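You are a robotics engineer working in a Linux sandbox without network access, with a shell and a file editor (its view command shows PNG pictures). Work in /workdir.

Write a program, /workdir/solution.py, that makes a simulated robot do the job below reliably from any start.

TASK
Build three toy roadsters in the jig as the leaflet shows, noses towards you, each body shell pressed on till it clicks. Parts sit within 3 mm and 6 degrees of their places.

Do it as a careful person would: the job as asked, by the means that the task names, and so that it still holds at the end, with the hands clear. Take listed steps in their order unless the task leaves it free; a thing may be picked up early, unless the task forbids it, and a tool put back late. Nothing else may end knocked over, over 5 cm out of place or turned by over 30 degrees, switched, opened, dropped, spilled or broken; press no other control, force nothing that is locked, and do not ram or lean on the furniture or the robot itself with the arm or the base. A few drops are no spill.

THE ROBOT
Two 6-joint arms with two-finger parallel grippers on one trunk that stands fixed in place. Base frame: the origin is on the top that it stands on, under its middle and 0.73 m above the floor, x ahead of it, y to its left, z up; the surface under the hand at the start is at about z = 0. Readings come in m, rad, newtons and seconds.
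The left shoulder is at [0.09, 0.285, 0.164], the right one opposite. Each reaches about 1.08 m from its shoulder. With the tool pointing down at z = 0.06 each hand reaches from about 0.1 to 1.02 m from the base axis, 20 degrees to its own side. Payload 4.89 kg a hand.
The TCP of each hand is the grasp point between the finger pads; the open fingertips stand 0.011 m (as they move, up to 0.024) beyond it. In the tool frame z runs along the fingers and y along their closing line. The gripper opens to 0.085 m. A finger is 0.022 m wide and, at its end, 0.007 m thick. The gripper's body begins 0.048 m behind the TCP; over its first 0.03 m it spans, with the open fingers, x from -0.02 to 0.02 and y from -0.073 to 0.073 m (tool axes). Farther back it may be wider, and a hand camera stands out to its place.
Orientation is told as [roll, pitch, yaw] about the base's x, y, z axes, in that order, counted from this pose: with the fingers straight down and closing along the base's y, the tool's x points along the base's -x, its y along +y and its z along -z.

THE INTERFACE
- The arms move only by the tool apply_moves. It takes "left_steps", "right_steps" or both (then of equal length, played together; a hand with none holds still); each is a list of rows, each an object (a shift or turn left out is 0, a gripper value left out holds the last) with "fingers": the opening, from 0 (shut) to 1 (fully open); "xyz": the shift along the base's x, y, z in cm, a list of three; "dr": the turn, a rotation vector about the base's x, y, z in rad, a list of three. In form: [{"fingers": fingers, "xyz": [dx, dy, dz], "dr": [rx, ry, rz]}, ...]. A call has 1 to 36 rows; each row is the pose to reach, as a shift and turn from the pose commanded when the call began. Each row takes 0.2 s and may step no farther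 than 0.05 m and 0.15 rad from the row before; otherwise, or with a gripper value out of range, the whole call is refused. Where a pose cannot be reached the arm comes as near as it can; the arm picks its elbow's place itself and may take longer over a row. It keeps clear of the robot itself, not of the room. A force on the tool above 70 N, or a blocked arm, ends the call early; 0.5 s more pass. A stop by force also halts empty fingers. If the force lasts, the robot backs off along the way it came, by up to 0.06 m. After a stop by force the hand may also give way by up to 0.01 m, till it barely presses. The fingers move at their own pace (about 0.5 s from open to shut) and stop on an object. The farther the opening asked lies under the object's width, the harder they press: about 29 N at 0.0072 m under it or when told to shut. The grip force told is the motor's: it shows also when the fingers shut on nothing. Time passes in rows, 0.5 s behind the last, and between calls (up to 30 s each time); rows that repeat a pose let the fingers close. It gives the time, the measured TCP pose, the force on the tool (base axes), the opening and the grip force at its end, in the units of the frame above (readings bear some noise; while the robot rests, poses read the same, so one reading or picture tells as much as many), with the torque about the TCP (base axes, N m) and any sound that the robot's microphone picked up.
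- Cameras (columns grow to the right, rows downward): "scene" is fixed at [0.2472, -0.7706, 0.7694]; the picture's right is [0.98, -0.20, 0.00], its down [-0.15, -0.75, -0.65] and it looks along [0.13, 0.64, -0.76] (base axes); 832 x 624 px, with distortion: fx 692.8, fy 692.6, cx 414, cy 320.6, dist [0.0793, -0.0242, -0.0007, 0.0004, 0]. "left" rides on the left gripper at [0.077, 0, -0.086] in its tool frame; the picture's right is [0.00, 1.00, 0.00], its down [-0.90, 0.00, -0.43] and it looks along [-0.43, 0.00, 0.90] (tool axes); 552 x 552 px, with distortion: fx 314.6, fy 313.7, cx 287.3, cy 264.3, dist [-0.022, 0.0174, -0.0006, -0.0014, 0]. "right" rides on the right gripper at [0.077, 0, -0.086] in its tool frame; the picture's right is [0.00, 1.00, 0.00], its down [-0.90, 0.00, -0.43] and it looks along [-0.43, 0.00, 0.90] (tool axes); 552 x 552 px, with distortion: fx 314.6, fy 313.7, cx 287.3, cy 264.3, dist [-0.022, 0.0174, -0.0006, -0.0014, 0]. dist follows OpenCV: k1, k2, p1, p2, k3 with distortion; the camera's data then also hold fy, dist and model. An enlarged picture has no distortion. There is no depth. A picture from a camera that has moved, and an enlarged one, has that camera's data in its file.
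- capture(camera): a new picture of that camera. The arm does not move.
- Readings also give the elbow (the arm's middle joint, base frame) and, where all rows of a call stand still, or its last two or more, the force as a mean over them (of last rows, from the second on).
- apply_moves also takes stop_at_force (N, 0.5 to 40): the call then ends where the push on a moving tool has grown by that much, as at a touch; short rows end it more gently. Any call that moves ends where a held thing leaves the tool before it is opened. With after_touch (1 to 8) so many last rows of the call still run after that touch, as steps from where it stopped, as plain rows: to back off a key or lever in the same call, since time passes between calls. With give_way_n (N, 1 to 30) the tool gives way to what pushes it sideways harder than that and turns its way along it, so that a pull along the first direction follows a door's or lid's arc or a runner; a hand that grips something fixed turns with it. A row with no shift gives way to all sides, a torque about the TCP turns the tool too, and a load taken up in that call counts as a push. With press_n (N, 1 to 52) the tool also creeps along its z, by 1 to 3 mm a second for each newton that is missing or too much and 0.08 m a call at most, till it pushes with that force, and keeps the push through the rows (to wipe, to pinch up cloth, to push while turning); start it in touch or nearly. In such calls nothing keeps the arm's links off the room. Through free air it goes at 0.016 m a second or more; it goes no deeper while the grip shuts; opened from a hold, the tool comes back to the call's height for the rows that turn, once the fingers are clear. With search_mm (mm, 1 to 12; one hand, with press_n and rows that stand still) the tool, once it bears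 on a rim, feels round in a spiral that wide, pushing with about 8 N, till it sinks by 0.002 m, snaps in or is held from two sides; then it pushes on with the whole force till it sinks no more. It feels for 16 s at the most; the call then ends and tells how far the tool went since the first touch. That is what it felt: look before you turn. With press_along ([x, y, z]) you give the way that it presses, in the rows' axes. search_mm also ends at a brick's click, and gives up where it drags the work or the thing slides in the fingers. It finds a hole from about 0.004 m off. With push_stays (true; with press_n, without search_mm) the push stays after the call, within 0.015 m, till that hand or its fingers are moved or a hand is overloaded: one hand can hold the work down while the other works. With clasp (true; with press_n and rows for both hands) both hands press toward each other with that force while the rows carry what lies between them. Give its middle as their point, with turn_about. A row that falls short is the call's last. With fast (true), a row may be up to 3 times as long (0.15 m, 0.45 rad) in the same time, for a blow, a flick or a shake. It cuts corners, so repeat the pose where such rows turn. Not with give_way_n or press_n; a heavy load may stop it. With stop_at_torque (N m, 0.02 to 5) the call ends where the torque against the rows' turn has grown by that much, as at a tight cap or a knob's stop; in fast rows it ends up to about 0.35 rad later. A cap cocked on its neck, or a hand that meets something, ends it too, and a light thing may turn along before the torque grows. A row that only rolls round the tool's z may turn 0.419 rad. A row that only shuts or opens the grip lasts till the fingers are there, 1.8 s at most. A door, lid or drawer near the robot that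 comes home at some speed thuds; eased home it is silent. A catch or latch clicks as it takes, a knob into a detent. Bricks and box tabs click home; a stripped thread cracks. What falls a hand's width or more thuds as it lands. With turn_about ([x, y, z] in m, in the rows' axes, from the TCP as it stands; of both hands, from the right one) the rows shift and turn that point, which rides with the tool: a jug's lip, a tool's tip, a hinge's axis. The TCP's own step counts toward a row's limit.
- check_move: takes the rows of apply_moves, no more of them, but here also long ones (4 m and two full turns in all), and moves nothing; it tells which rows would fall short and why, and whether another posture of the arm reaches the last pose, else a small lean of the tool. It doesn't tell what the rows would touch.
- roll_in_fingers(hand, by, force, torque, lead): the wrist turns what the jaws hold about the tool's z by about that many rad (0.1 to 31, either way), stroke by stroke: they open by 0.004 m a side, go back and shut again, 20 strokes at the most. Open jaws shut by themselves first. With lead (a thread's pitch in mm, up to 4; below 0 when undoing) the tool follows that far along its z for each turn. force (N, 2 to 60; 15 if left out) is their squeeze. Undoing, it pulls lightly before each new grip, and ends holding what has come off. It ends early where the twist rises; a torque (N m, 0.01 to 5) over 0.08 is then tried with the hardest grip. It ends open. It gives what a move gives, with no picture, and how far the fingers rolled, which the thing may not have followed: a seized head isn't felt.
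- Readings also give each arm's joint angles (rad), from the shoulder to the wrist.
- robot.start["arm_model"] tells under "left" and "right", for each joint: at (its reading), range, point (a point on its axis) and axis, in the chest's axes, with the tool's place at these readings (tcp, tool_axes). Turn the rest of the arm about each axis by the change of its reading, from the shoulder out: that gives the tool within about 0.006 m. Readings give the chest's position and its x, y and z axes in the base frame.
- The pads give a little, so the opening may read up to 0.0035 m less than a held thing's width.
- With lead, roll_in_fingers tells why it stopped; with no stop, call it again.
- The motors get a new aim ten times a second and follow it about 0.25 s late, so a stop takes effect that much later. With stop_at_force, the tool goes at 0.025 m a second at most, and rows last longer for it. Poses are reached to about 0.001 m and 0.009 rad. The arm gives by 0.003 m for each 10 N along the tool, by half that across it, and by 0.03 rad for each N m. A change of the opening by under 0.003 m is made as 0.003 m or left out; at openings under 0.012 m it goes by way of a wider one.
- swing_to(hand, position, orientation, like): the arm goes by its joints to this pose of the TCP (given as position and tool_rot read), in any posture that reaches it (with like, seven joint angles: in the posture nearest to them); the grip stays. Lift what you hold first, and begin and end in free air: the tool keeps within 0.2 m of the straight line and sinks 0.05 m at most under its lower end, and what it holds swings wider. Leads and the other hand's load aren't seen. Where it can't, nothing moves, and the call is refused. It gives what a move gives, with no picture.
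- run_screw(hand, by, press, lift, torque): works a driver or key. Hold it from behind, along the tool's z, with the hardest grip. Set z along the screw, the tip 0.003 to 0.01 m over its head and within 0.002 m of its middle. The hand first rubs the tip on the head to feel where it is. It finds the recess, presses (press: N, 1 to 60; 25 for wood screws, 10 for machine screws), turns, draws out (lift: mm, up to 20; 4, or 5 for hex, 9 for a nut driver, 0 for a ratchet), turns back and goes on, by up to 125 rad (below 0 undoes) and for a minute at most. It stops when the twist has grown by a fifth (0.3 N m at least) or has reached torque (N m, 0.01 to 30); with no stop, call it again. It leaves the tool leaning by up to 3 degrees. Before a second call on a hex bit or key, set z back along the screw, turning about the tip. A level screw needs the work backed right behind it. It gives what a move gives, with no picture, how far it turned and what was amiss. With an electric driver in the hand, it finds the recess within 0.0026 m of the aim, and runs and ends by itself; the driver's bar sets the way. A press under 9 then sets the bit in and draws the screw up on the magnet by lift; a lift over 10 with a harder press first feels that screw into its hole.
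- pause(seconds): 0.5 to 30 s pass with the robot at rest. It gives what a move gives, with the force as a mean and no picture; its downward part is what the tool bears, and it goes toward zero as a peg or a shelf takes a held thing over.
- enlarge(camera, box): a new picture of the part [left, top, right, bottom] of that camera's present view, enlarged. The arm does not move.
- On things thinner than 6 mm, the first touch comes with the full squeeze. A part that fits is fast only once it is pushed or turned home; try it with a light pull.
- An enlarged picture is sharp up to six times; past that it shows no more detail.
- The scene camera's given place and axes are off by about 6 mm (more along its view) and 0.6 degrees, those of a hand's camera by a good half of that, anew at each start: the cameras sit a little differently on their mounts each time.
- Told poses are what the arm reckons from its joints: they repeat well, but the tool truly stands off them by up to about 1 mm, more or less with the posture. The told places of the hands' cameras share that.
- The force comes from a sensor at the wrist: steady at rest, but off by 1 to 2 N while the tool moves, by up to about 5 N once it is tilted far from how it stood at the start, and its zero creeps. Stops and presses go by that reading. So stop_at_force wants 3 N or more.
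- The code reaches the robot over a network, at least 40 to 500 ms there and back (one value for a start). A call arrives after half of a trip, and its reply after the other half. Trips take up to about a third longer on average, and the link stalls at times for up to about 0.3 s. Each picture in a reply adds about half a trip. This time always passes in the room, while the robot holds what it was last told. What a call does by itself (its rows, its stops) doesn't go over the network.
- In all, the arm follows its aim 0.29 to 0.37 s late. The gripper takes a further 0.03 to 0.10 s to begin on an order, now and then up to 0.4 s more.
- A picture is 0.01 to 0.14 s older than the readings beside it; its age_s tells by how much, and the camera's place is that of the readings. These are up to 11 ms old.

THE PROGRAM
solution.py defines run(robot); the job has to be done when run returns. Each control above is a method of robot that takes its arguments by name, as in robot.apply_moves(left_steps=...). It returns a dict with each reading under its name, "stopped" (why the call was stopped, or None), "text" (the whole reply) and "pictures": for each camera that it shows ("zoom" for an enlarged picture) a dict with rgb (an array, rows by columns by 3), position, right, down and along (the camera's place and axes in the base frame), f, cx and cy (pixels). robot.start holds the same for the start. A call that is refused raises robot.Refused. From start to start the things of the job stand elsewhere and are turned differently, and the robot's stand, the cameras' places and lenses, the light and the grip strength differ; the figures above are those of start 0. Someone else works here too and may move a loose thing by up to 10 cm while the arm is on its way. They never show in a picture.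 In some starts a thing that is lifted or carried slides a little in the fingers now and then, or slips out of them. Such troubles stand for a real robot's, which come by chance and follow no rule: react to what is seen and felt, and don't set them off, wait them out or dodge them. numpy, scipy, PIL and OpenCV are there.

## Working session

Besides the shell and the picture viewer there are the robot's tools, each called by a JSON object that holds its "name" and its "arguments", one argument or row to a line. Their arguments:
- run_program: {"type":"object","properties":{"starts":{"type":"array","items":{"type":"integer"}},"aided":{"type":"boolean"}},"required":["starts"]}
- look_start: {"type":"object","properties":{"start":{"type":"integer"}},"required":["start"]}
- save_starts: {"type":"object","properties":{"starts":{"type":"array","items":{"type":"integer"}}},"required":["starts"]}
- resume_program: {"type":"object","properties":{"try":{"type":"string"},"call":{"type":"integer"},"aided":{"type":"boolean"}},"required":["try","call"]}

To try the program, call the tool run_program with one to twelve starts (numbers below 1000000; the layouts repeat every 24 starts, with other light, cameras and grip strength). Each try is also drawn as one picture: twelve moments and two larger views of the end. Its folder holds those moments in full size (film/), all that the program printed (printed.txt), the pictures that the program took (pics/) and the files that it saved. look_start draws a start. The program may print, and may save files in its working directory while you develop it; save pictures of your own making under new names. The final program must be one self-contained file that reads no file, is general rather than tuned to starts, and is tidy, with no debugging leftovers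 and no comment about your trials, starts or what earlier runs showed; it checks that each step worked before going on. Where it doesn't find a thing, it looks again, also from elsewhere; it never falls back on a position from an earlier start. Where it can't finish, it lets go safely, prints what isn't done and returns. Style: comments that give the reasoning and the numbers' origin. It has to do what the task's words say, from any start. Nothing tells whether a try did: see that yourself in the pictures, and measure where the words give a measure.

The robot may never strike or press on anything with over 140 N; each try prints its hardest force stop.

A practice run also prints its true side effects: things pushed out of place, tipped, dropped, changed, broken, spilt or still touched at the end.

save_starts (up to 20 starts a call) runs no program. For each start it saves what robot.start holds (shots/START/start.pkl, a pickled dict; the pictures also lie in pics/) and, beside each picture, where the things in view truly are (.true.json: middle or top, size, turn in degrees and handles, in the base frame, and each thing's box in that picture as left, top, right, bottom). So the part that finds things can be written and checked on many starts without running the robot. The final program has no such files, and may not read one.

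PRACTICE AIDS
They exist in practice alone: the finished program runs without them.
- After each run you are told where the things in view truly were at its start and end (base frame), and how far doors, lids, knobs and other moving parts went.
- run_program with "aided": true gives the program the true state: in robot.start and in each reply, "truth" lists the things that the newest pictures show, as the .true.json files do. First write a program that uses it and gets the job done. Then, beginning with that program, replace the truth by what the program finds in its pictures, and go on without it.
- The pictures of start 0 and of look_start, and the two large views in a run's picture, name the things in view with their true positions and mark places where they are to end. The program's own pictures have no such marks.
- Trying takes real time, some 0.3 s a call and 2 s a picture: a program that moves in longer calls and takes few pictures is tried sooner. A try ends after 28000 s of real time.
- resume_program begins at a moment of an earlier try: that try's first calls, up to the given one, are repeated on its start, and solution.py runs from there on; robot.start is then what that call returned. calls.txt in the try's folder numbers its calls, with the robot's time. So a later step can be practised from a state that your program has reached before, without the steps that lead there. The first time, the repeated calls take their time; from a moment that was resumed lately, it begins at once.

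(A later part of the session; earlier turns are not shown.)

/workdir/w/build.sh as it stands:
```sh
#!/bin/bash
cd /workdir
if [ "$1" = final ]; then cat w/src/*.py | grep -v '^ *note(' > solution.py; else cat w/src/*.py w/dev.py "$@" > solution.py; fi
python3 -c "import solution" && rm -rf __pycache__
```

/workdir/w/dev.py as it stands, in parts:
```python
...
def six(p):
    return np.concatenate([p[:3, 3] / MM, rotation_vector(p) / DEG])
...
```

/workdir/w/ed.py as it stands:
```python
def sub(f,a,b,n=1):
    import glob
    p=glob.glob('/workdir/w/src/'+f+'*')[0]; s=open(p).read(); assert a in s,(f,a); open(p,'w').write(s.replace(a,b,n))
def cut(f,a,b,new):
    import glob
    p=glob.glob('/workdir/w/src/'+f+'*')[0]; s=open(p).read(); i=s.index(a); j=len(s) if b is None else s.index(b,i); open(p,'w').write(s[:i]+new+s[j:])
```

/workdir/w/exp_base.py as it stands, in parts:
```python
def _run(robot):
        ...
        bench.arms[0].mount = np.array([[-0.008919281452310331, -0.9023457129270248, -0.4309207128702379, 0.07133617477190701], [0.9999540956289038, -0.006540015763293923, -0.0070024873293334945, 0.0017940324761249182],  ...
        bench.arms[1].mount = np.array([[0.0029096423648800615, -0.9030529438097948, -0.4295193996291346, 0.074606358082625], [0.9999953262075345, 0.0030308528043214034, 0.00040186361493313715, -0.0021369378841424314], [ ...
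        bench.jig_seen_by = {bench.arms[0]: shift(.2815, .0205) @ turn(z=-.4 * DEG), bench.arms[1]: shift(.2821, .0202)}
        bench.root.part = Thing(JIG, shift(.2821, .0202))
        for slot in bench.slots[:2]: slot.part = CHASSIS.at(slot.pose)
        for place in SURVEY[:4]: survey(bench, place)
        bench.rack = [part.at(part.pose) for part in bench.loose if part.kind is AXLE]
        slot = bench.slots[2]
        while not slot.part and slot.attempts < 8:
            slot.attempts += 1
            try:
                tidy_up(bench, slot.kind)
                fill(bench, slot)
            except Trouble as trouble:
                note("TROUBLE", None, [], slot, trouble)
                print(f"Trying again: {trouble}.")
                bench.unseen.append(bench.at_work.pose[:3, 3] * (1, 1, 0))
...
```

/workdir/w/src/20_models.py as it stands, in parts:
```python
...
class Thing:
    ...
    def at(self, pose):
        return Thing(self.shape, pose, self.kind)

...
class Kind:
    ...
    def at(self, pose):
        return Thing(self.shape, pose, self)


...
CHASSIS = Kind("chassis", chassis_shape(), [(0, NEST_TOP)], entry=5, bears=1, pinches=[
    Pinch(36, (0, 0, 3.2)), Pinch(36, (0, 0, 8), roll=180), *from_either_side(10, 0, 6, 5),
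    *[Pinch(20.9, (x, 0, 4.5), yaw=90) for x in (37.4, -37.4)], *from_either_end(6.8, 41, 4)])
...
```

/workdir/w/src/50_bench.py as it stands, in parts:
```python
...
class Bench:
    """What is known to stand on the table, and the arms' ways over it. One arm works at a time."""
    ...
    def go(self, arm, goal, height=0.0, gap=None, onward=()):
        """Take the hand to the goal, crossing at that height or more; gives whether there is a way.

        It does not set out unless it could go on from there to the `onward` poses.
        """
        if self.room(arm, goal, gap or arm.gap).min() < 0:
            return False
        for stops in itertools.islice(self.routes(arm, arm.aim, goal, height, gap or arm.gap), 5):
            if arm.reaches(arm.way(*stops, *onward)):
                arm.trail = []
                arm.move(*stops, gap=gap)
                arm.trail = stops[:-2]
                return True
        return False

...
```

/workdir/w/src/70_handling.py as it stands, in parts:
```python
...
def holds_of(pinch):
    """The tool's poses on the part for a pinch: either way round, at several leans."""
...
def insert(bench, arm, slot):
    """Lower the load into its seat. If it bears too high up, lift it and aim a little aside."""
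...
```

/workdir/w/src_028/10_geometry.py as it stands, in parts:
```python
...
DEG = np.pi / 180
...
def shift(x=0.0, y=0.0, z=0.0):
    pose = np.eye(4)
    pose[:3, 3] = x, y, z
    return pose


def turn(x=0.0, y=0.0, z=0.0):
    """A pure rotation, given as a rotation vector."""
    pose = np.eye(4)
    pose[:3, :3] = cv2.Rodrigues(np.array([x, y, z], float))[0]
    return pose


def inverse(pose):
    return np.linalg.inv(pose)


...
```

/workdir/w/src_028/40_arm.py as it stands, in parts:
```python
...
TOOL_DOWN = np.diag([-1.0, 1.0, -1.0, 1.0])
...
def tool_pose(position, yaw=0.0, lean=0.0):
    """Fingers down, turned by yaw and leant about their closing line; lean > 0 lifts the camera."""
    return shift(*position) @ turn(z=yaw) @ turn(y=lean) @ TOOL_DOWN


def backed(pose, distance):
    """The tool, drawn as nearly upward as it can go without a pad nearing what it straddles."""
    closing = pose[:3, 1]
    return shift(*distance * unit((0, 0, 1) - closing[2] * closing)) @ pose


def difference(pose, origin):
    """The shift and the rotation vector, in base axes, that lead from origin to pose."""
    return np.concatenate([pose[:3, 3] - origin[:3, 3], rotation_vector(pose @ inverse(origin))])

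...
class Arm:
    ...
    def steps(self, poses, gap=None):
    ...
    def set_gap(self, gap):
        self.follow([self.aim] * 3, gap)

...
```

{"name": "resume_program", "arguments": {
  "try": "028_start115",
  "call": 121,
  "aided": true
}}

```text
start 115: the program ran to its end; ended at 1276 s after 569 calls; force stops 0; side effects: none; picture: runs/034_start115/film.png
truly, at the start (base frame, m): roadster chassis middle [0.188, 0.196, 0.007], turned -84.0 degrees; wheel axle middle [0.484, 0.342, 0.013], turned -26.0 degrees; wheel axle middle [0.47, 0.313, 0.013], turned -26.0 degrees; seat tub middle [0.292, -0.174, 0.013], turned -13.0 degrees; roadster chassis middle [0.141, 0.278, 0.007], turned -93.0 degrees; wheel axle middle [0.456, 0.284, 0.013], turned -26.0 degrees; wheel axle middle [0.442, 0.255, 0.013], turned -26.0 degrees; seat tub middle [0.337, -0.357, 0.013], turned 18.0 degrees; roadster chassis middle [0.212, 0.379, 0.007], turned -74.0 degrees; wheel axle middle [0.428, 0.227, 0.013], turned -26.0 degrees; wheel axle middle [0.414, 0.198, 0.013], turned -26.0 degrees; seat tub middle [0.25, -0.423, 0.013], turned -110.0 degrees; body shell middle [0.141, -0.174, 0.015], turned -78.0 degrees; body shell middle [0.267, -0.259, 0.015], turned -90.0 degrees; body shell middle [0.213, -0.341, 0.015], turned -99.0 degrees; roadster leaflet middle [0.538, -0.255, 0.133], turned -102.0 degrees
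truly, at the end (base frame, m): roadster chassis middle [0.281, -0.068, 0.021], turned -90.0 degrees; wheel axle middle [0.484, 0.342, 0.013], turned -26.0 degrees; wheel axle middle [0.47, 0.313, 0.013], turned -26.0 degrees; seat tub middle [0.292, -0.174, 0.013], turned -13.0 degrees; roadster chassis middle [0.1, 0.353, 0.007], turned -87.0 degrees; wheel axle middle [0.456, 0.284, 0.013], turned -26.0 degrees; wheel axle middle [0.442, 0.255, 0.013], turned -26.0 degrees; seat tub middle [0.337, -0.357, 0.013], turned 18.0 degrees; roadster chassis middle [0.282, 0.02, 0.021], turned -90.0 degrees; wheel axle middle [0.428, 0.227, 0.013], turned -26.0 degrees; wheel axle middle [0.414, 0.198, 0.013], turned -26.0 degrees; seat tub middle [0.25, -0.423, 0.013], turned -110.0 degrees; body shell middle [0.141, -0.174, 0.015], turned -78.0 degrees; body shell middle [0.267, -0.259, 0.015], turned -90.0 degrees; body shell middle [0.213, -0.341, 0.015], turned -99.0 degrees
Stopped no chassis is to be found within reach
END 1274s sim, 1681s real
```

```bash
cd /workdir; cut -c1-230 runs/034_start115/notes.txt | head -70; grep -c . runs/034_start115/notes.txt
```

```text
[0 c9 346s] leaflet [0.79] (np.float64(0.7928984806664718), array([ 439.  , -234.88,   -1.39,    0.01,   -1.41,  -11.44])) 
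[1 c14 355s] survey  hell0.84 hell0.82 hell0.82  tub0.64  tub0.64  tub0.61 
[2 c17 381s] survey  hell0.88 hell0.82 hell0.82  tub0.75  tub0.70  tub0.61 
[3 c22 402s] survey  hell0.88 hell0.82 hell0.82 axle0.80 axle0.77  tub0.75  tub0.70 axle0.69 ssis0.64  tub0.61 
[4 c25 418s] survey  hell0.88 hell0.82 hell0.82 axle0.76  tub0.75 axle0.75 axle0.73 axle0.71  tub0.70 axle0.68 axle0.68 ssis0.64  tub0.61 
[5 c25 418s] grip  left 6.71 pinch 6 [0.0 57.0 0.0] 18.80 [99.8 353.8 -0.3 -0.0 0.1 2.8] 
  check: left hand would fall short: row 8, 9, 10, 11, 12 (row 8: the arm would meet the robot's body; short by 0.012 m and 0.017 rad; no clear posture reaches the last 
  check: left hand would fall short: row 15, 16, 17, 18, 19 (row 15: the arm would meet the robot's body; short by 0.024 m and 0.017 rad; no clear posture reaches the la
  check: left hand would fall short: row 22, 23, 24, 25, 26 (row 22: the arm would meet the robot's body; short by 0.022 m and 0.0 rad; no clear posture reaches the last
  check: left hand would fall short: row 16, 17, 18, 19, 20 (row 16: the arm would meet the robot's body; short by 0.023 m and 0.07 rad; no clear posture reaches the las
  check: left hand would fall short: row 8, 9, 10, 11, 12 (row 8: the arm would meet the robot's body; short by 0.012 m and 0.017 rad; no clear posture reaches the last 
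[6 c32 436s] grip  right 8.44 pinch 6 [0.0 57.0 0.0] 18.80 [99.8 353.8 -0.3 -0.0 0.1 2.8] 
  check: right hand would fall short: row 24, 25, 26 (row 24: the arm would meet the robot's body; short by 0.028 m and 0.0 rad; no clear posture reaches the last pose f
  check: right hand would fall short: row 19, 20 (row 19: the arm would meet the robot's body; short by 0.028 m and 0.0 rad; no clear posture reaches the last pose from 
  check: right hand would fall short: row 27, 28, 29 (row 27: the arm would meet the robot's body; short by 0.028 m and 0.0 rad; no clear posture reaches the last pose f
  check: right hand would fall short: row 26, 27, 28 (row 26: the arm would meet the robot's body; short by 0.028 m and 0.0 rad; no clear posture reaches the last pose f
  check: right hand would fall short: row 20, 21 (row 20: the arm would meet the robot's body; short by 0.028 m and 0.0 rad; no clear posture reaches the last pose from 
[7 c40 440s] survey  hell0.87 hell0.83 hell0.81 axle0.76 axle0.75 axle0.73 axle0.71 axle0.68 axle0.68 ssis0.64  tub0.63  tub0.61  tub0.60 
[8 c42 471s] grip  left 7.21 pinch 6 [0.0 57.0 0.0] 18.80 [99.8 353.8 -0.3 -0.0 0.1 2.8] 
  check: left hand would fall short: row 18, 19, 20, 21, 22 (row 18: the arm would meet the robot's body; short by 0.044 m and 0.087 rad; no clear posture reaches the la
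  check: left hand would fall short: row 23, 24, 25, 26, 27 (row 23: the arm would meet the robot's body; short by 0.027 m and 0.052 rad; no clear posture reaches the la
  check: left hand would fall short: row 19, 20, 21 (row 19: the arm would meet the robot's body; short by 0.03 m and 0.0 rad; no clear posture reaches the last pose fro
  check: left hand would fall short: row 23, 24, 25, 26, 27 (row 23: the arm would meet the robot's body; short by 0.031 m and 0.07 rad; no clear posture reaches the las
[9 c46 471s] grip  right 7.94 pinch 6 [0.0 57.0 0.0] 18.80 [99.8 353.8 -0.3 -0.0 0.1 2.8] 
  check: right hand would fall short: row 24, 25, 26 (row 24: the arm would meet the robot's body; short by 0.028 m and 0.0 rad; no clear posture reaches the last pose f
  check: right hand would fall short: row 19, 20 (row 19: the arm would meet the robot's body; short by 0.028 m and 0.0 rad; no clear posture reaches the last pose from 
  check: right hand would fall short: row 27, 28, 29 (row 27: the arm would meet the robot's body; short by 0.028 m and 0.0 rad; no clear posture reaches the last pose f
  check: right hand would fall short: row 26, 27, 28 (row 26: the arm would meet the robot's body; short by 0.028 m and 0.0 rad; no clear posture reaches the last pose f
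  check: right hand would fall short: row 20, 21 (row 20: the arm would meet the robot's body; short by 0.028 m and 0.0 rad; no clear posture reaches the last pose from 
[10 c54 476s] survey  hell0.87 hell0.83 hell0.81 axle0.76  tub0.76 axle0.75 axle0.73  tub0.72 axle0.71 axle0.68 axle0.68 ssis0.64  tub0.60 
[11 c56 497s] grip  left 7.21 pinch 6 [0.0 57.0 0.0] 18.80 [99.8 353.8 -0.3 -0.0 0.1 2.8] 
  check: left hand would fall short: row 18, 19, 20, 21, 22 (row 18: the arm would meet the robot's body; short by 0.044 m and 0.087 rad; no clear posture reaches the la
  check: left hand would fall short: row 23, 24, 25, 26, 27 (row 23: the arm would meet the robot's body; short by 0.027 m and 0.052 rad; no clear posture reaches the la
  check: left hand would fall short: row 19, 20, 21 (row 19: the arm would meet the robot's body; short by 0.03 m and 0.0 rad; no clear posture reaches the last pose fro
  check: left hand would fall short: row 23, 24, 25, 26, 27 (row 23: the arm would meet the robot's body; short by 0.031 m and 0.07 rad; no clear posture reaches the las
[12 c60 497s] grip  right 7.94 pinch 6 [0.0 57.0 0.0] 18.80 [99.8 353.8 -0.3 -0.0 0.1 2.8] 
  check: right hand would fall short: row 24, 25, 26 (row 24: the arm would meet the robot's body; short by 0.028 m and 0.0 rad; no clear posture reaches the last pose f
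  check: right hand would fall short: row 19, 20 (row 19: the arm would meet the robot's body; short by 0.028 m and 0.0 rad; no clear posture reaches the last pose from 
  check: right hand would fall short: row 27, 28, 29 (row 27: the arm would meet the robot's body; short by 0.028 m and 0.0 rad; no clear posture reaches the last pose f
  check: right hand would fall short: row 26, 27, 28 (row 26: the arm would meet the robot's body; short by 0.028 m and 0.0 rad; no clear posture reaches the last pose f
  check: right hand would fall short: row 20, 21 (row 20: the arm would meet the robot's body; short by 0.028 m and 0.0 rad; no clear posture reaches the last pose from 
[13 c68 502s] survey  hell0.87 hell0.83 axle0.81 hell0.81 axle0.81 axle0.79  tub0.76 axle0.73  tub0.72 axle0.68 axle0.68 ssis0.64  tub0.60 
[14 c68 502s] grip  left 6.71 pinch 6 [0.0 57.0 0.0] 18.80 [99.8 353.8 -0.3 -0.0 0.1 2.8] 
  check: left hand would fall short: row 5, 6, 7, 8, 9, 10 (row 5: the arm would meet the robot's body; short by 0.01 m and 0.052 rad; no clear posture reaches the last 
  check: left hand would fall short: row 13, 14, 15, 16, 17 (row 13: the arm would meet the robot's body; short by 0.024 m and 0.017 rad; no clear posture reaches the la
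  check: left hand would fall short: row 20, 21, 22, 23, 24 (row 20: the arm would meet the robot's body; short by 0.022 m and 0.0 rad; no clear posture reaches the last
  check: left hand would fall short: row 14, 15, 16, 17, 18 (row 14: the arm would meet the robot's body; short by 0.023 m and 0.07 rad; no clear posture reaches the las
  check: left hand would fall short: row 5, 6, 7, 8, 9, 10 (row 5: the arm would meet the robot's body; short by 0.01 m and 0.052 rad; no clear posture reaches the last 
[15 c75 522s] grip  right 8.44 pinch 6 [0.0 57.0 0.0] 18.80 [99.8 353.8 -0.3 -0.0 0.1 2.8] 
  check: right hand would fall short: row 24, 25, 26 (row 24: the arm would meet the robot's body; short by 0.028 m and 0.0 rad; no clear posture reaches the last pose f
  check: right hand would fall short: row 19, 20 (row 19: the arm would meet the robot's body; short by 0.028 m and 0.0 rad; no clear posture reaches the last pose from 
  check: right hand would fall short: row 27, 28, 29 (row 27: the arm would meet the robot's body; short by 0.028 m and 0.0 rad; no clear posture reaches the last pose f
  check: right hand would fall short: row 26, 27, 28 (row 26: the arm would meet the robot's body; short by 0.028 m and 0.0 rad; no clear posture reaches the last pose f
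  check: right hand would fall short: row 20, 21 (row 20: the arm would meet the robot's body; short by 0.028 m and 0.0 rad; no clear posture reaches the last pose from 
[16 c83 527s] survey  hell0.87 hell0.83 axle0.82 hell0.81  tub0.76 axle0.75 axle0.74 axle0.73  tub0.72 axle0.71 axle0.65 ssis0.64  tub0.60 
[17 c83 527s] grip  left 6.71 pinch 6 [0.0 57.0 0.0] 18.80 [99.8 353.8 -0.3 -0.0 0.1 2.8] 
  check: left hand would fall short: row 8, 9, 10, 11, 12 (row 8: the arm would meet the robot's body; short by 0.012 m and 0.017 rad; no clear posture reaches the last 
  check: left hand would fall short: row 15, 16, 17, 18, 19 (row 15: the arm would meet the robot's body; short by 0.024 m and 0.017 rad; no clear posture reaches the la
  check: left hand would fall short: row 22, 23, 24, 25, 26 (row 22: the arm would meet the robot's body; short by 0.022 m and 0.0 rad; no clear posture reaches the last
  check: left hand would fall short: row 16, 17, 18, 19, 20 (row 16: the arm would meet the robot's body; short by 0.023 m and 0.07 rad; no clear posture reaches the las
  check: left hand would fall short: row 8, 9, 10, 11, 12 (row 8: the arm would meet the robot's body; short by 0.012 m and 0.017 rad; no clear posture reaches the last 
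[18 c90 545s] grip  right 8.44 pinch 6 [0.0 57.0 0.0] 18.80 [99.8 353.8 -0.3 -0.0 0.1 2.8] 
  check: right hand would fall short: row 24, 25, 26 (row 24: the arm would meet the robot's body; short by 0.028 m and 0.0 rad; no clear posture reaches the last pose f
  check: right hand would fall short: row 19, 20 (row 19: the arm would meet the robot's body; short by 0.028 m and 0.0 rad; no clear posture reaches the last pose from 
  check: right hand would fall short: row 27, 28, 29 (row 27: the arm would meet the robot's body; short by 0.028 m and 0.0 rad; no clear posture reaches the last pose f
  check: right hand would fall short: row 26, 27, 28 (row 26: the arm would meet the robot's body; short by 0.028 m and 0.0 rad; no clear posture reaches the last pose f
  check: right hand would fall short: row 20, 21 (row 20: the arm would meet the robot's body; short by 0.028 m and 0.0 rad; no clear posture reaches the last pose from 
[19 c98 550s] survey  hell0.88 hell0.83 axle0.82 hell0.76  tub0.76 axle0.75 axle0.74 axle0.73 axle0.71  tub0.69 axle0.65 ssis0.64  tub0.60 
[20 c98 550s] grip  left 6.71 pinch 6 [0.0 57.0 0.0] 18.80 [99.8 353.8 -0.3 -0.0 0.1 2.8] 
  check: left hand would fall short: row 9, 10, 11, 12, 13 (row 9: the arm would meet the robot's body; short by 0.028 m and 0.052 rad; no clear posture reaches the last
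483
```

View /workdir/runs/034_start115/film.png

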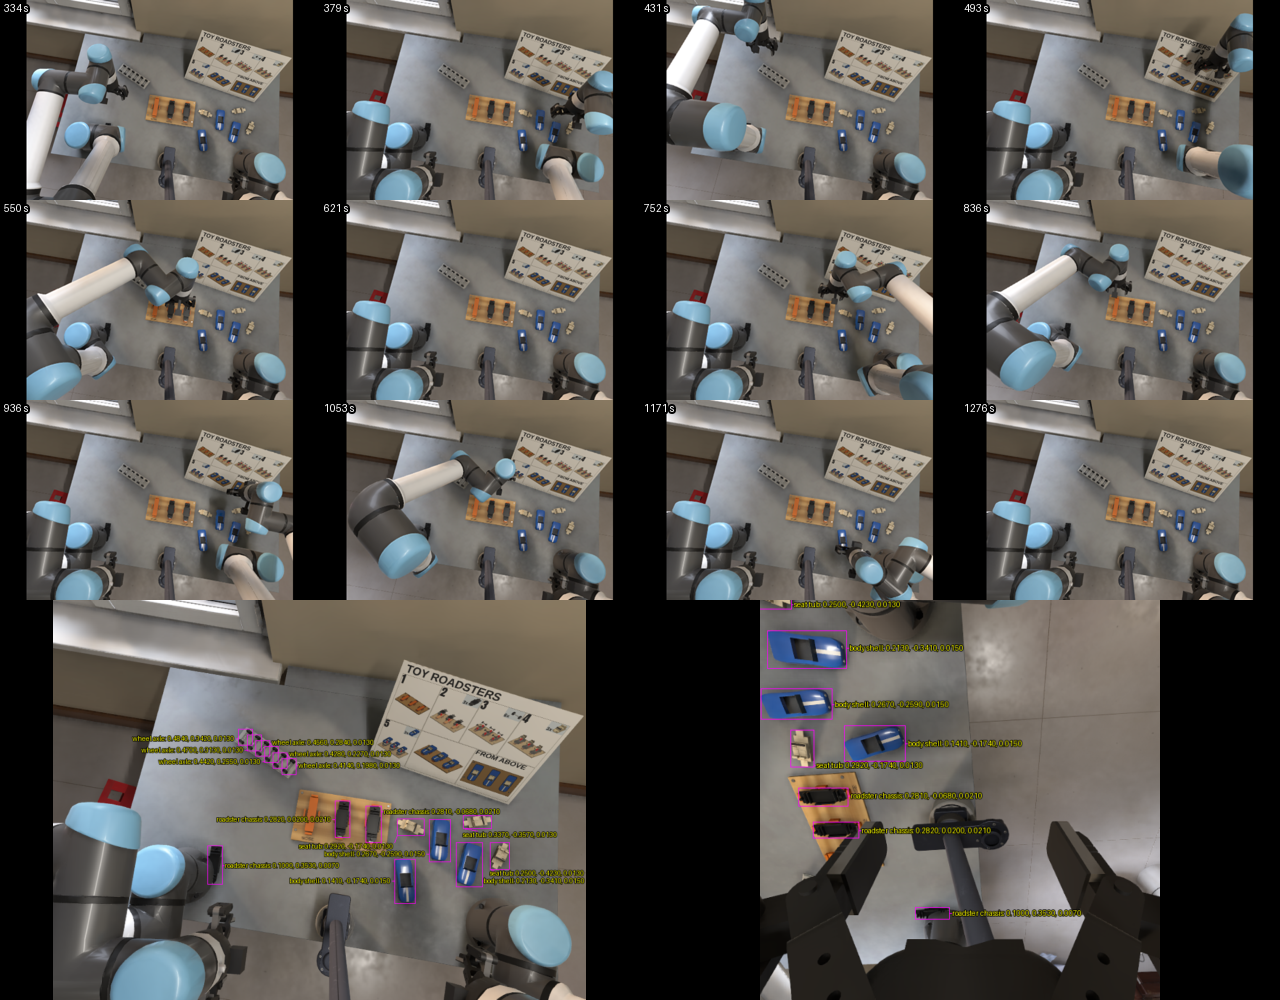

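```bash
cd /workdir; cat > w/exp_chk.py <<'E'


import re
def _run(robot):
    robot.start.setdefault('pictures', {})
    for n in ('left', 'right'):
        if n not in robot.start['pictures']:
            robot.start['pictures'][n] = robot.capture(camera=n)['pictures'][n]
    robot.start.setdefault('arm_model', {'left': {'point': [[.06, .42, 0]]}, 'right': {'point': [[.06, -.42, 0]]}})
    bench = Bench(robot)
    R, L = bench.arms
    print('resting', R.resting, L.resting, L.gap)
    print(bench.go(L, tool_pose((.3, .3, .2))))
    part = CHASSIS.at(shift(.0998, .3538) @ turn(z=2.8 * DEG))
    pinch = CHASSIS.pinches[6]
    def res(rows, gap):
        t = robot.r.check_move(**L.steps(rows, gap))['text']
        m = re.search(r'short: ([^(]*)\(row (\d+): ([^;]*); short by ([0-9.]*)', t)
        return 'ok' if not m else f"{m[1]}/{m[4]}"
    for real in (0.085, 0.019):
        L.set_gap(real)
        for hold in holds_of(pinch):
            pose = part.pose @ hold
            for gap in (None, 0.019):
                print('real', real, 'rows', gap, six(inverse(pinch.frame) @ hold @ TOOL_DOWN)[3:],
                      'hover', res([shift(.1, 0, .1) @ pose, backed(pose, .07)], gap),
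                      'mid', res([shift(.1, 0, .1) @ pose, backed(pose, .03)], gap),
                      'end', res([shift(.1, 0, .1) @ pose, pose], gap))
E
w/build.sh w/exp_chk.py
```

```text
(no output)
```

{"name": "resume_program", "arguments": {
  "try": "028_start115",
  "call": 121
}}

```text
start 115: the program ran to its end; ended at 347 s after 42 calls; force stops 0; side effects: none; picture: runs/035_start115/film.png
truly, at the start (base frame, m): roadster chassis middle [0.188, 0.196, 0.007], turned -84.0 degrees; wheel axle middle [0.484, 0.342, 0.013], turned -26.0 degrees; wheel axle middle [0.47, 0.313, 0.013], turned -26.0 degrees; seat tub middle [0.292, -0.174, 0.013], turned -13.0 degrees; roadster chassis middle [0.141, 0.278, 0.007], turned -93.0 degrees; wheel axle middle [0.456, 0.284, 0.013], turned -26.0 degrees; wheel axle middle [0.442, 0.255, 0.013], turned -26.0 degrees; seat tub middle [0.337, -0.357, 0.013], turned 18.0 degrees; roadster chassis middle [0.212, 0.379, 0.007], turned -74.0 degrees; wheel axle middle [0.428, 0.227, 0.013], turned -26.0 degrees; wheel axle middle [0.414, 0.198, 0.013], turned -26.0 degrees; seat tub middle [0.25, -0.423, 0.013], turned -110.0 degrees; body shell middle [0.141, -0.174, 0.015], turned -78.0 degrees; body shell middle [0.267, -0.259, 0.015], turned -90.0 degrees; body shell middle [0.213, -0.341, 0.015], turned -99.0 degrees; roadster leaflet middle [0.538, -0.255, 0.133], turned -102.0 degrees
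truly, at the end (base frame, m): roadster chassis middle [0.281, -0.068, 0.021], turned -90.0 degrees; wheel axle middle [0.484, 0.342, 0.013], turned -26.0 degrees; wheel axle middle [0.47, 0.313, 0.013], turned -26.0 degrees; seat tub middle [0.292, -0.174, 0.013], turned -13.0 degrees; roadster chassis middle [0.1, 0.353, 0.007], turned -87.0 degrees; wheel axle middle [0.456, 0.284, 0.013], turned -26.0 degrees; wheel axle middle [0.442, 0.255, 0.013], turned -26.0 degrees; seat tub middle [0.337, -0.357, 0.013], turned 18.0 degrees; roadster chassis middle [0.282, 0.02, 0.021], turned -90.0 degrees; wheel axle middle [0.428, 0.227, 0.013], turned -26.0 degrees; wheel axle middle [0.414, 0.198, 0.013], turned -26.0 degrees; seat tub middle [0.25, -0.423, 0.013], turned -110.0 degrees; body shell middle [0.141, -0.174, 0.015], turned -78.0 degrees; body shell middle [0.267, -0.259, 0.015], turned -90.0 degrees; body shell middle [0.213, -0.341, 0.015], turned -99.0 degrees; axle rack middle [0.449, 0.27, 0.004], turned -116.0 degrees
resting True False 0.0851
True
real 0.085 rows None [ 0. 42.  0.] hover row 2 /0.023 mid row 2 /0.022 end row 2 /0.025
real 0.085 rows 0.019 [ 0. 42.  0.] hover row 2 /0.023 mid row 2 /0.022 end row 2 /0.025
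real 0.085 rows None [ 0. 57.  0.] hover row 2 /0.012 mid row 2 /0.017 end row 2 /0.019
real 0.085 rows 0.019 [ 0. 57.  0.] hover row 2 /0.012 mid row 2 /0.017 end row 2 /0.019
real 0.085 rows None [ 61.56  -0.   169.14] hover row 1, 2 /0.01 mid row 1, 2 /0.01 end row 1, 2 /0.01
real 0.085 rows 0.019 [ 61.56  -0.   169.14] hover row 1, 2 /0.01 mid row 1, 2 /0.01 end row 1, 2 /0.01
real 0.019 rows None [ 0. 42.  0.] hover row 2 /0.015 mid row 2 /0.015 end row 2 /0.025
real 0.019 rows 0.019 [ 0. 42.  0.] hover row 2 /0.015 mid row 2 /0.015 end row 2 /0.025
real 0.019 rows None [ 0. 57.  0.] hover ok mid row 2 /0.009 end ok
real 0.019 rows 0.019 [ 0. 57.  0.] hover ok mid row 2 /0.009 end ok
real 0.019 rows None [ 61.56  -0.   169.14] hover row 1, 2 /0.01 mid row 1, 2 /0.01 end row 1, 2 /0.01
real 0.019 rows 0.019 [ 61.56  -0.   169.14] hover row 1, 2 /0.01 mid row 1, 2 /0.01 end row 1, 2 /0.01
END 344s sim, 20s real
```

```bash
cd /workdir; python3 - <<'E'
import sys; sys.path.insert(0,'w')
from ed import *
sub('40','''    """The tool, drawn as nearly upward as it can go without a pad nearing what it straddles."""
    closing = pose[:3, 1]
''','''    """The tool, drawn as nearly upward as it can go without a pad nearing what it straddles.

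    One that leans far may be under something, and is drawn back along its fingers.
    """
    if pose[2, 0] > np.sin(50 * DEG):
        return pose @ shift(z=-distance)
    closing = pose[:3, 1]
''')
sub('50','''            return False
        for stops in itertools.islice''','''            return False
        if gap and gap < arm.gap - 0.01:    # check_move reckons with the fingers as they stand
            arm.set_gap(gap)
        for stops in itertools.islice''')
E
sed -i 's/while not slot.part and slot.attempts < 8:/slot.searched = 25\n        while not slot.part and slot.attempts < 8:/' w/exp_base.py; w/build.sh w/exp_base.py
```

```text
(no output)
```

{"name": "resume_program", "arguments": {
  "try": "028_start115",
  "call": 121,
  "aided": true
}}

```text
start 115: the program ran to its end; ended at 546 s after 70 calls; force stops 0; side effects: none; picture: runs/036_start115/film.png
truly, at the start (base frame, m): roadster chassis middle [0.188, 0.196, 0.007], turned -84.0 degrees; wheel axle middle [0.484, 0.342, 0.013], turned -26.0 degrees; wheel axle middle [0.47, 0.313, 0.013], turned -26.0 degrees; seat tub middle [0.292, -0.174, 0.013], turned -13.0 degrees; roadster chassis middle [0.141, 0.278, 0.007], turned -93.0 degrees; wheel axle middle [0.456, 0.284, 0.013], turned -26.0 degrees; wheel axle middle [0.442, 0.255, 0.013], turned -26.0 degrees; seat tub middle [0.337, -0.357, 0.013], turned 18.0 degrees; roadster chassis middle [0.212, 0.379, 0.007], turned -74.0 degrees; wheel axle middle [0.428, 0.227, 0.013], turned -26.0 degrees; wheel axle middle [0.414, 0.198, 0.013], turned -26.0 degrees; seat tub middle [0.25, -0.423, 0.013], turned -110.0 degrees; body shell middle [0.141, -0.174, 0.015], turned -78.0 degrees; body shell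 middle [0.267, -0.259, 0.015], turned -90.0 degrees; body shell middle [0.213, -0.341, 0.015], turned -99.0 degrees; roadster leaflet middle [0.538, -0.255, 0.133], turned -102.0 degrees
truly, at the end (base frame, m): roadster chassis middle [0.281, -0.068, 0.021], turned -90.0 degrees; wheel axle middle [0.484, 0.342, 0.013], turned -26.0 degrees; wheel axle middle [0.47, 0.313, 0.013], turned -26.0 degrees; seat tub middle [0.292, -0.174, 0.013], turned -13.0 degrees; roadster chassis middle [0.281, 0.108, 0.021], turned -90.0 degrees; wheel axle middle [0.456, 0.284, 0.013], turned -26.0 degrees; wheel axle middle [0.442, 0.255, 0.013], turned -26.0 degrees; seat tub middle [0.337, -0.357, 0.013], turned 18.0 degrees; roadster chassis middle [0.282, 0.02, 0.021], turned -90.0 degrees; wheel axle middle [0.428, 0.227, 0.013], turned -26.0 degrees; wheel axle middle [0.414, 0.198, 0.013], turned -26.0 degrees; seat tub middle [0.25, -0.423, 0.013], turned -110.0 degrees; body shell middle [0.141, -0.174, 0.015], turned -78.0 degrees; body shell middle [0.267, -0.259, 0.015], turned -90.0 degrees; body shell middle [0.213, -0.341, 0.015], turned -99.0 degrees
END 546s sim, 346s real
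```

```bash
cd /workdir; cut -c1-230 runs/036_start115/notes.txt | tail -n +5
```

```text
[4 c25 418s] survey  hell0.83 hell0.83 hell0.81 axle0.80  tub0.78 axle0.77 axle0.75 axle0.72  tub0.72 axle0.70 axle0.64 ssis0.63  tub0.58 
[5 c25 418s] grip  left 6.73 pinch 6 [0.0 57.0 0.0] 18.80 [100.0 354.1 -0.4 0.0 0.1 2.8] 
[6 c29 435s] locate [0.55] chassis [100.5 353.6 -0.2 -0.0 0.1 3.0] [0.5 -0.5 0.1 -0.1 -0.0 0.2] TRUE [100, 353, 7] y3 t0
[7 c32 441s] closed  6.30 [-0.2 -0.3 -0.0 0.1 -0.0 -0.2] [0.5, -0.4, -1.2] 26.60 
[8 c33 441s] draw out  [42.0 -49.0 0.0] 
[9 c38 454s] laid  [219.7 239.9 0.2 -0.2 0.1 3.0] 0.23 hand 57.01 
[10 c43 460s] survey  hell0.83 hell0.83 hell0.81 axle0.80  tub0.78 axle0.74 axle0.74 axle0.73  tub0.72 axle0.72 axle0.70  tub0.58 ssis0.55 
[11 c49 479s] stray0 [0.63, 0.17] 2 TRUE [219, 240, 7] y2 t0
[12 c49 479s] stray [0.74, 0.72] chassis [220.0 240.0 0.0] 0.68 [219.6 240.3 -0.2 0.0 0.1 2.3] TRUE [219, 240, 7] y2 t0
[13 c51 513s] grip  right 0.55 pinch 0 [0.0 0.0 0.0] 48.00 [219.6 240.3 -0.2 0.0 0.1 2.3] 
[14 c55 519s] locate [0.79, 0.0] chassis [219.2 240.4 -0.3 -0.1 0.0 2.1] [-0.4 0.1 -0.1 -0.1 -0.1 -0.3] TRUE [219, 240, 7] y2 t0
[15 c58 526s] closed  36.00 [-0.1 0.8 -0.9 -0.2 0.1 -0.1] [0.1, -0.2, 0.0] 26.50 
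[16 c59 526s] held [0.79] stayed 0.79 [0.6 -0.0 0.2 -0.1 -0.2 -0.0] 0.80 [0.6 -0.0 0.3 -0.2 -0.2 -0.0] 36.00 TRUE [219, 241, 7] y2 t0
[17 c62 530s] held [0.75] stayed 0.75 [0.0 -0.0 -0.1 -0.1 -0.1 -0.1] 0.75 [0.1 -0.0 -0.1 -0.1 -0.1 -0.1] 36.00 TRUE [281, 107, 63] y0 t0
[18 c62 530s] over [0.75, 0.7] [0.3 -0.9 41.8 -0.3 -0.3 0.4] jig [-0.3 0.4 0.0 0.0 0.0 0.1] TRUE [281, 107, 63] y0 t0
[19 c64 536s] touch  [0.3 0.0 -0.6 0.1 -0.3 -0.0] [0.2, -0.4, 1.6] False 36.00 
[20 c65 538s] rocked  [0.5 0.1 -0.6 0.2 -0.3 -0.0] [1.3, -0.4, 4.3] 
[21 c68 541s] seated [0.72, 0.75] chassis of roadster 3 [0.2 0.1 -0.3 -0.1 -0.4 -0.1] jig [-0.6 -0.1 -0.2 0.0 0.0 0.0] TRUE [281, 108, 21] y0 t0
```

View /workdir/runs/036_start115/film.png

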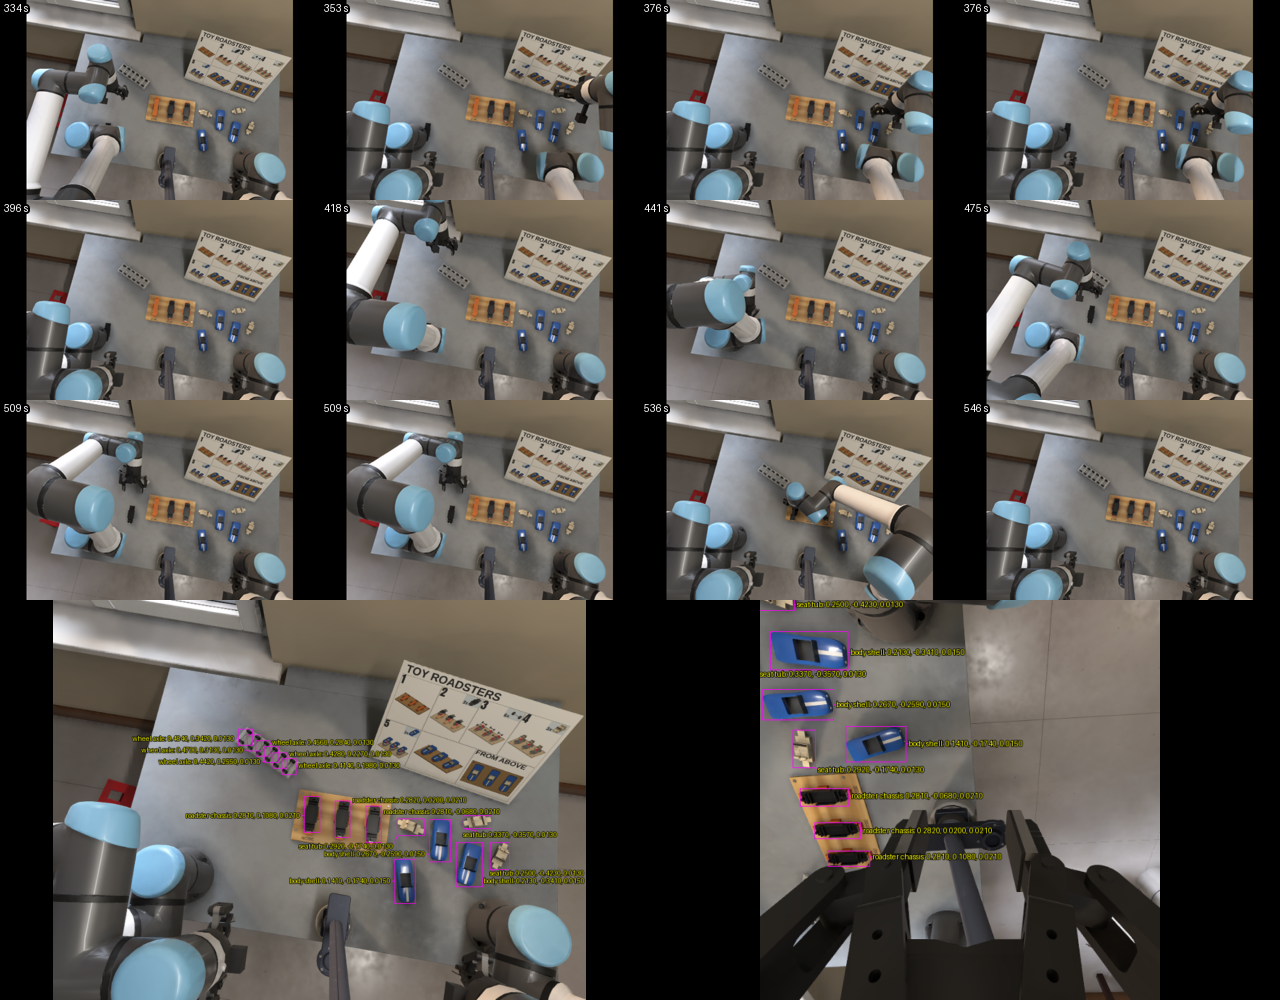

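```bash
cd /workdir; cat w/sabotage.py; python3 w/t32.py | tail -4; w/build.sh w/sabotage.py; grep -l "57.0" runs/02[1-6]_*/notes.txt
```

```text
_follow = Arm.follow
_RNG = []
_DROPS = collections.Counter()
def _follow2(self, poses, gap=None, **options):
    if not _RNG: _RNG.append(np.random.default_rng(int(self.lens['rgb'].sum())))
    rng = _RNG[0]
    if (self.load and not options and np.linalg.norm((poses[-1] - self.aim)[:2, 3]) > .05 and self.width == self.load.kind.pinches[0].width
            and abs(poses[-1][0, 3] - .282) < .05 and poses[-1][2, 3] > .07 and _DROPS[self.load.kind] < 2 and rng.random() < (.2 if self.load.kind is AXLE else .35)):
        _DROPS[self.load.kind] += 1
        n = min(len(poses), 34)
        k = int(rng.integers(max(3, n - 10), max(4, n - 1)))
        rows = (poses + [poses[-1]] * 2)[:k + 1]
        steps = self.steps(rows)
        steps[self.name + '_steps'][-1]['fingers'] = (self.width + .02) / .085
        self.read(self.robot.apply_moves(**steps))
        self.aim = self.pose
        note("SABOTAGE", None, [], self.load.kind.name, six(self.pose)[:3])
        return _follow(self, [self.aim] * 3, self.width - .008)
    return _follow(self, poses, gap, **options)
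Arm.follow = _follow2
runs/021_start65/notes.txt
runs/021_start74/notes.txt
runs/021_start83/notes.txt
runs/021_start89/notes.txt
runs/022_start74/notes.txt
runs/024_start74/notes.txt
runs/025_start90/notes.txt
runs/025_start91/notes.txt
runs/026_start78/notes.txt
runs/026_start99/notes.txtmultiprocessing.pool.RemoteTraceback: 
"""
Traceback (most recent call last):
  File "/workdir/w/src/40_arm.py", line 164, in follow
    self.read(self.robot.apply_moves(**self.steps(rows, gap), **options))
              ^^^^^^^^^^^^^^^^^^^^^^
AttributeError: 'Rb' object has no attribute 'apply_moves'

During handling of the above exception, another exception occurred:

Traceback (most recent call last):
  File "/workdir/w/t32.py", line 19, in case
    try: ev=attempt(b,slot,p)
            ~~~~~~~^^^^^^^^^^
  File "<string>", line 24, in attempt
  File "/workdir/w/src/70_handling.py", line 73, in reach_for
    if bench.go(grip.arm, backed(pose, HOVER), gap=grip.gap, onward=[pose]):
       ~~~~~~~~^^^^^^^^^^^^^^^^^^^^^^^^^^^^^^^^^^^^^^^^^^^^^^^^^^^^^^^^^^^^
  File "/workdir/w/src/50_bench.py", line 165, in go
    arm.set_gap(gap)
    ~~~~~~~~~~~^^^^^
  File "/workdir/w/src/40_arm.py", line 191, in set_gap
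    self.follow([self.aim] * 3, gap)
    ~~~~~~~~~~~^^^^^^^^^^^^^^^^^^^^^
  File "/workdir/w/src/40_arm.py", line 165, in follow
    except self.robot.Refused as refusal:
           ^^^^^^^^^^^^^^^^^^
AttributeError: 'Rb' object has no attribute 'Refused'
"""

The above exception was the direct cause of the following exception:

Traceback (most recent call last):
  File "/workdir/w/t32.py", line 24, in <module>
    for r in P.map(case,CASES,1): print(*r)
             ~~~~~^^^^^^^^^^^^^^
AttributeError: 'Rb' object has no attribute 'Refused'
```

```bash
cd /workdir; sed -n 1,30p w/t32.py; grep -n "Arm\.\|class Rb" -A1 w/t22.py | head -30; grep -hE "grip .*57\.0|hand 5[0-9]" runs/02[1-6]_*/notes.txt | cut -c1-150 | head -20; grep -lE "grip .*57\.0|hand 5[0-9]" runs/02[1-6]_*/notes.txt
```

```text
import sys; sys.argv=['x','0','0']
exec(open('/workdir/w/t22.py').read().split("if __name__=='__main__':\n    with")[0])
CASES=[(19,'chassis',2,[100,353,3]),(0,'seat tub',2,[143,-436,-18]),(1,'body shell',0,[125,-314,-11]),(4,'chassis',0,[142,377,14]),(4,'body shell',2,[98,-295,-3]),(5,'body shell',0,[102,-310,-16]),(6,'chassis',2,[133,330,-14]),(6,'seat tub',1,[119,-349,-6]),(7,'chassis',1,[152,389,0]),(7,'body shell',2,[102,-311,9]),(8,'chassis',2,[122,336,18]),(11,'chassis',0,[159,402,-22]),(11,'chassis',0,[156,417,-22]),(11,'seat tub',1,[109,-354,1]),(12,'chassis',1,[127,349,-16]),(13,'body shell',2,[100,-311,0]),(15,'body shell',1,[98,-348,-2]),(19,'chassis',1,[103,333,-3]),(19,'chassis',2,[140,384,16]),(20,'seat tub',1,[54,-331,-33]),(20,'seat tub',0,[118,-373,-33]),(20,'seat tub',2,[25,-313,-33]),(20,'seat tub',2,[33,-345,-33]),(21,'chassis',2,[117,359,15]),(21,'chassis',0,[155,381,15]),(23,'chassis',2,[95,326,0]),(23,'body shell',2,[176,-449,-10])]
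def setup(c):
    s,name,nest,(x,y,a)=c
    b=mkbench(s); kind=[k for k in KINDS if k.name==name][0]
    b.root.part=Thing(JIG,shift(.282,JY[s],0)); b.rack=[p.at(p.pose) for p in b.loose if p.kind is AXLE]
    for arm in b.arms: arm.aim=arm.pose=arm.rest
    p=kind.at(shift(x*MM,y*MM,0)@turn(z=a*DEG))
    me=min((o for o in b.loose if o.kind is kind),key=lambda o:np.linalg.norm(o.middle-p.middle)+abs(wrap(heading(o.pose)-a*DEG)))
    b.others=[o for o in b.loose if o is not me and KINDS.index(o.kind)>=KINDS.index(kind)]; b.loose=b.others+[p]
    slot=[x for x in b.slots if x.kind is kind][nest]
    for x in b.slots[:b.slots.index(slot)]: x.part=x.kind.at(x.pose)
    return b,slot,p
def case(c):
    b,slot,p=setup(c)
    base=b.nearest_first(p.middle)[0].base
    out=np.hypot(*(p.corners-base)[:,:2].T).max()/MM-100
    try: ev=attempt(b,slot,p)
    except Trouble as e: ev=['TROUBLE',str(e)]
    return c,round(out),ev
if __name__=='__main__':
    with multiprocessing.Pool(2) as P:
        for r in P.map(case,CASES,1): print(*r)
14:Arm.move=fmove; Arm.feel=ffeel; Arm.reaches=lambda s,p:True; Arm.release=frel; Arm.watch=True
15-NOTES=[]
[32 c82 212s] grip  left 6.86 pinch 0 [0.0 57.0 0.0] 48.00 [132.1 280.0 -0.1 0.0 0.1 3.6] 
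[105 c224 440s] grip  left 8.06 pinch 0 [0.0 57.0 0.0] 39.00 [128.1 -288.5 0.4 -0.1 0.1 -6.6] 
[24 c67 175s] grip  right 0.42 pinch 0 [0.0 0.0 0.0] 48.00 [157.0 149.2 0.1 0.0 0.0 32.1] 
[106 c224 438s] grip  right 6.07 pinch 0 [0.0 57.0 0.0] 39.00 [133.9 -288.3 0.3 -0.0 0.1 0.9] 
[111 c234 457s] laid  [430.4 30.0 0.5 0.3 -0.1 91.6] 0.25 hand 56.78 
[32 c82 208s] grip  left 6.92 pinch 0 [0.0 57.0 0.0] 48.00 [132.3 281.6 -0.4 -0.0 -0.0 3.2] 
[105 c224 429s] grip  left 8.05 pinch 0 [0.0 57.0 0.0] 39.00 [127.8 -288.7 0.4 0.0 0.1 -6.5] 
[23 c67 172s] grip  right 0.44 pinch 0 [0.0 0.0 0.0] 48.00 [157.0 149.1 0.1 0.0 0.1 32.3] 
[175 c382 953s] grip  left -0.54 pinch 1 [0.0 57.0 -0.0] 40.00 [262.2 141.9 22.7 -173.8 -29.8 -16.0] 
[178 c391 1002s] laid  [250.3 179.7 36.6 -88.9 -15.1 -136.8] 66.08 hand 56.89 
[247 c536 1420s] grip  left 0.19 pinch 8 [0.0 57.0 -0.0] 15.00 [288.3 149.3 29.5 169.0 -61.5 -7.2] 
[251 c542 1458s] grip  left -0.50 pinch 7 [0.0 57.0 -0.0] 15.00 [287.7 149.5 30.8 167.8 -60.9 -4.0] 
[51 c133 421s] grip  left 0.41 pinch 1 [0.0 57.0 -0.0] 48.00 [281.6 239.5 14.7 178.5 4.6 -1.2] 
[54 c142 442s] laid  [280.1 239.8 47.6 -73.9 -33.0 -114.4] 65.77 hand 57.30 
[107 c224 434s] grip  left 7.10 pinch 0 [0.0 57.0 0.0] 39.00 [125.1 -265.6 0.1 0.0 0.1 -5.5] 
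[115 c250 485s] grip  right 4.85 pinch 0 [0.0 57.0 0.0] 39.00 [187.3 -460.8 0.2 -0.8 0.3 -25.9] 
runs/021_start65/notes.txt
runs/021_start74/notes.txt
runs/021_start83/notes.txt
runs/021_start89/notes.txt
runs/024_start74/notes.txt
runs/025_start90/notes.txt
runs/025_start91/notes.txt
runs/026_start78/notes.txt
runs/026_start99/notes.txt
```

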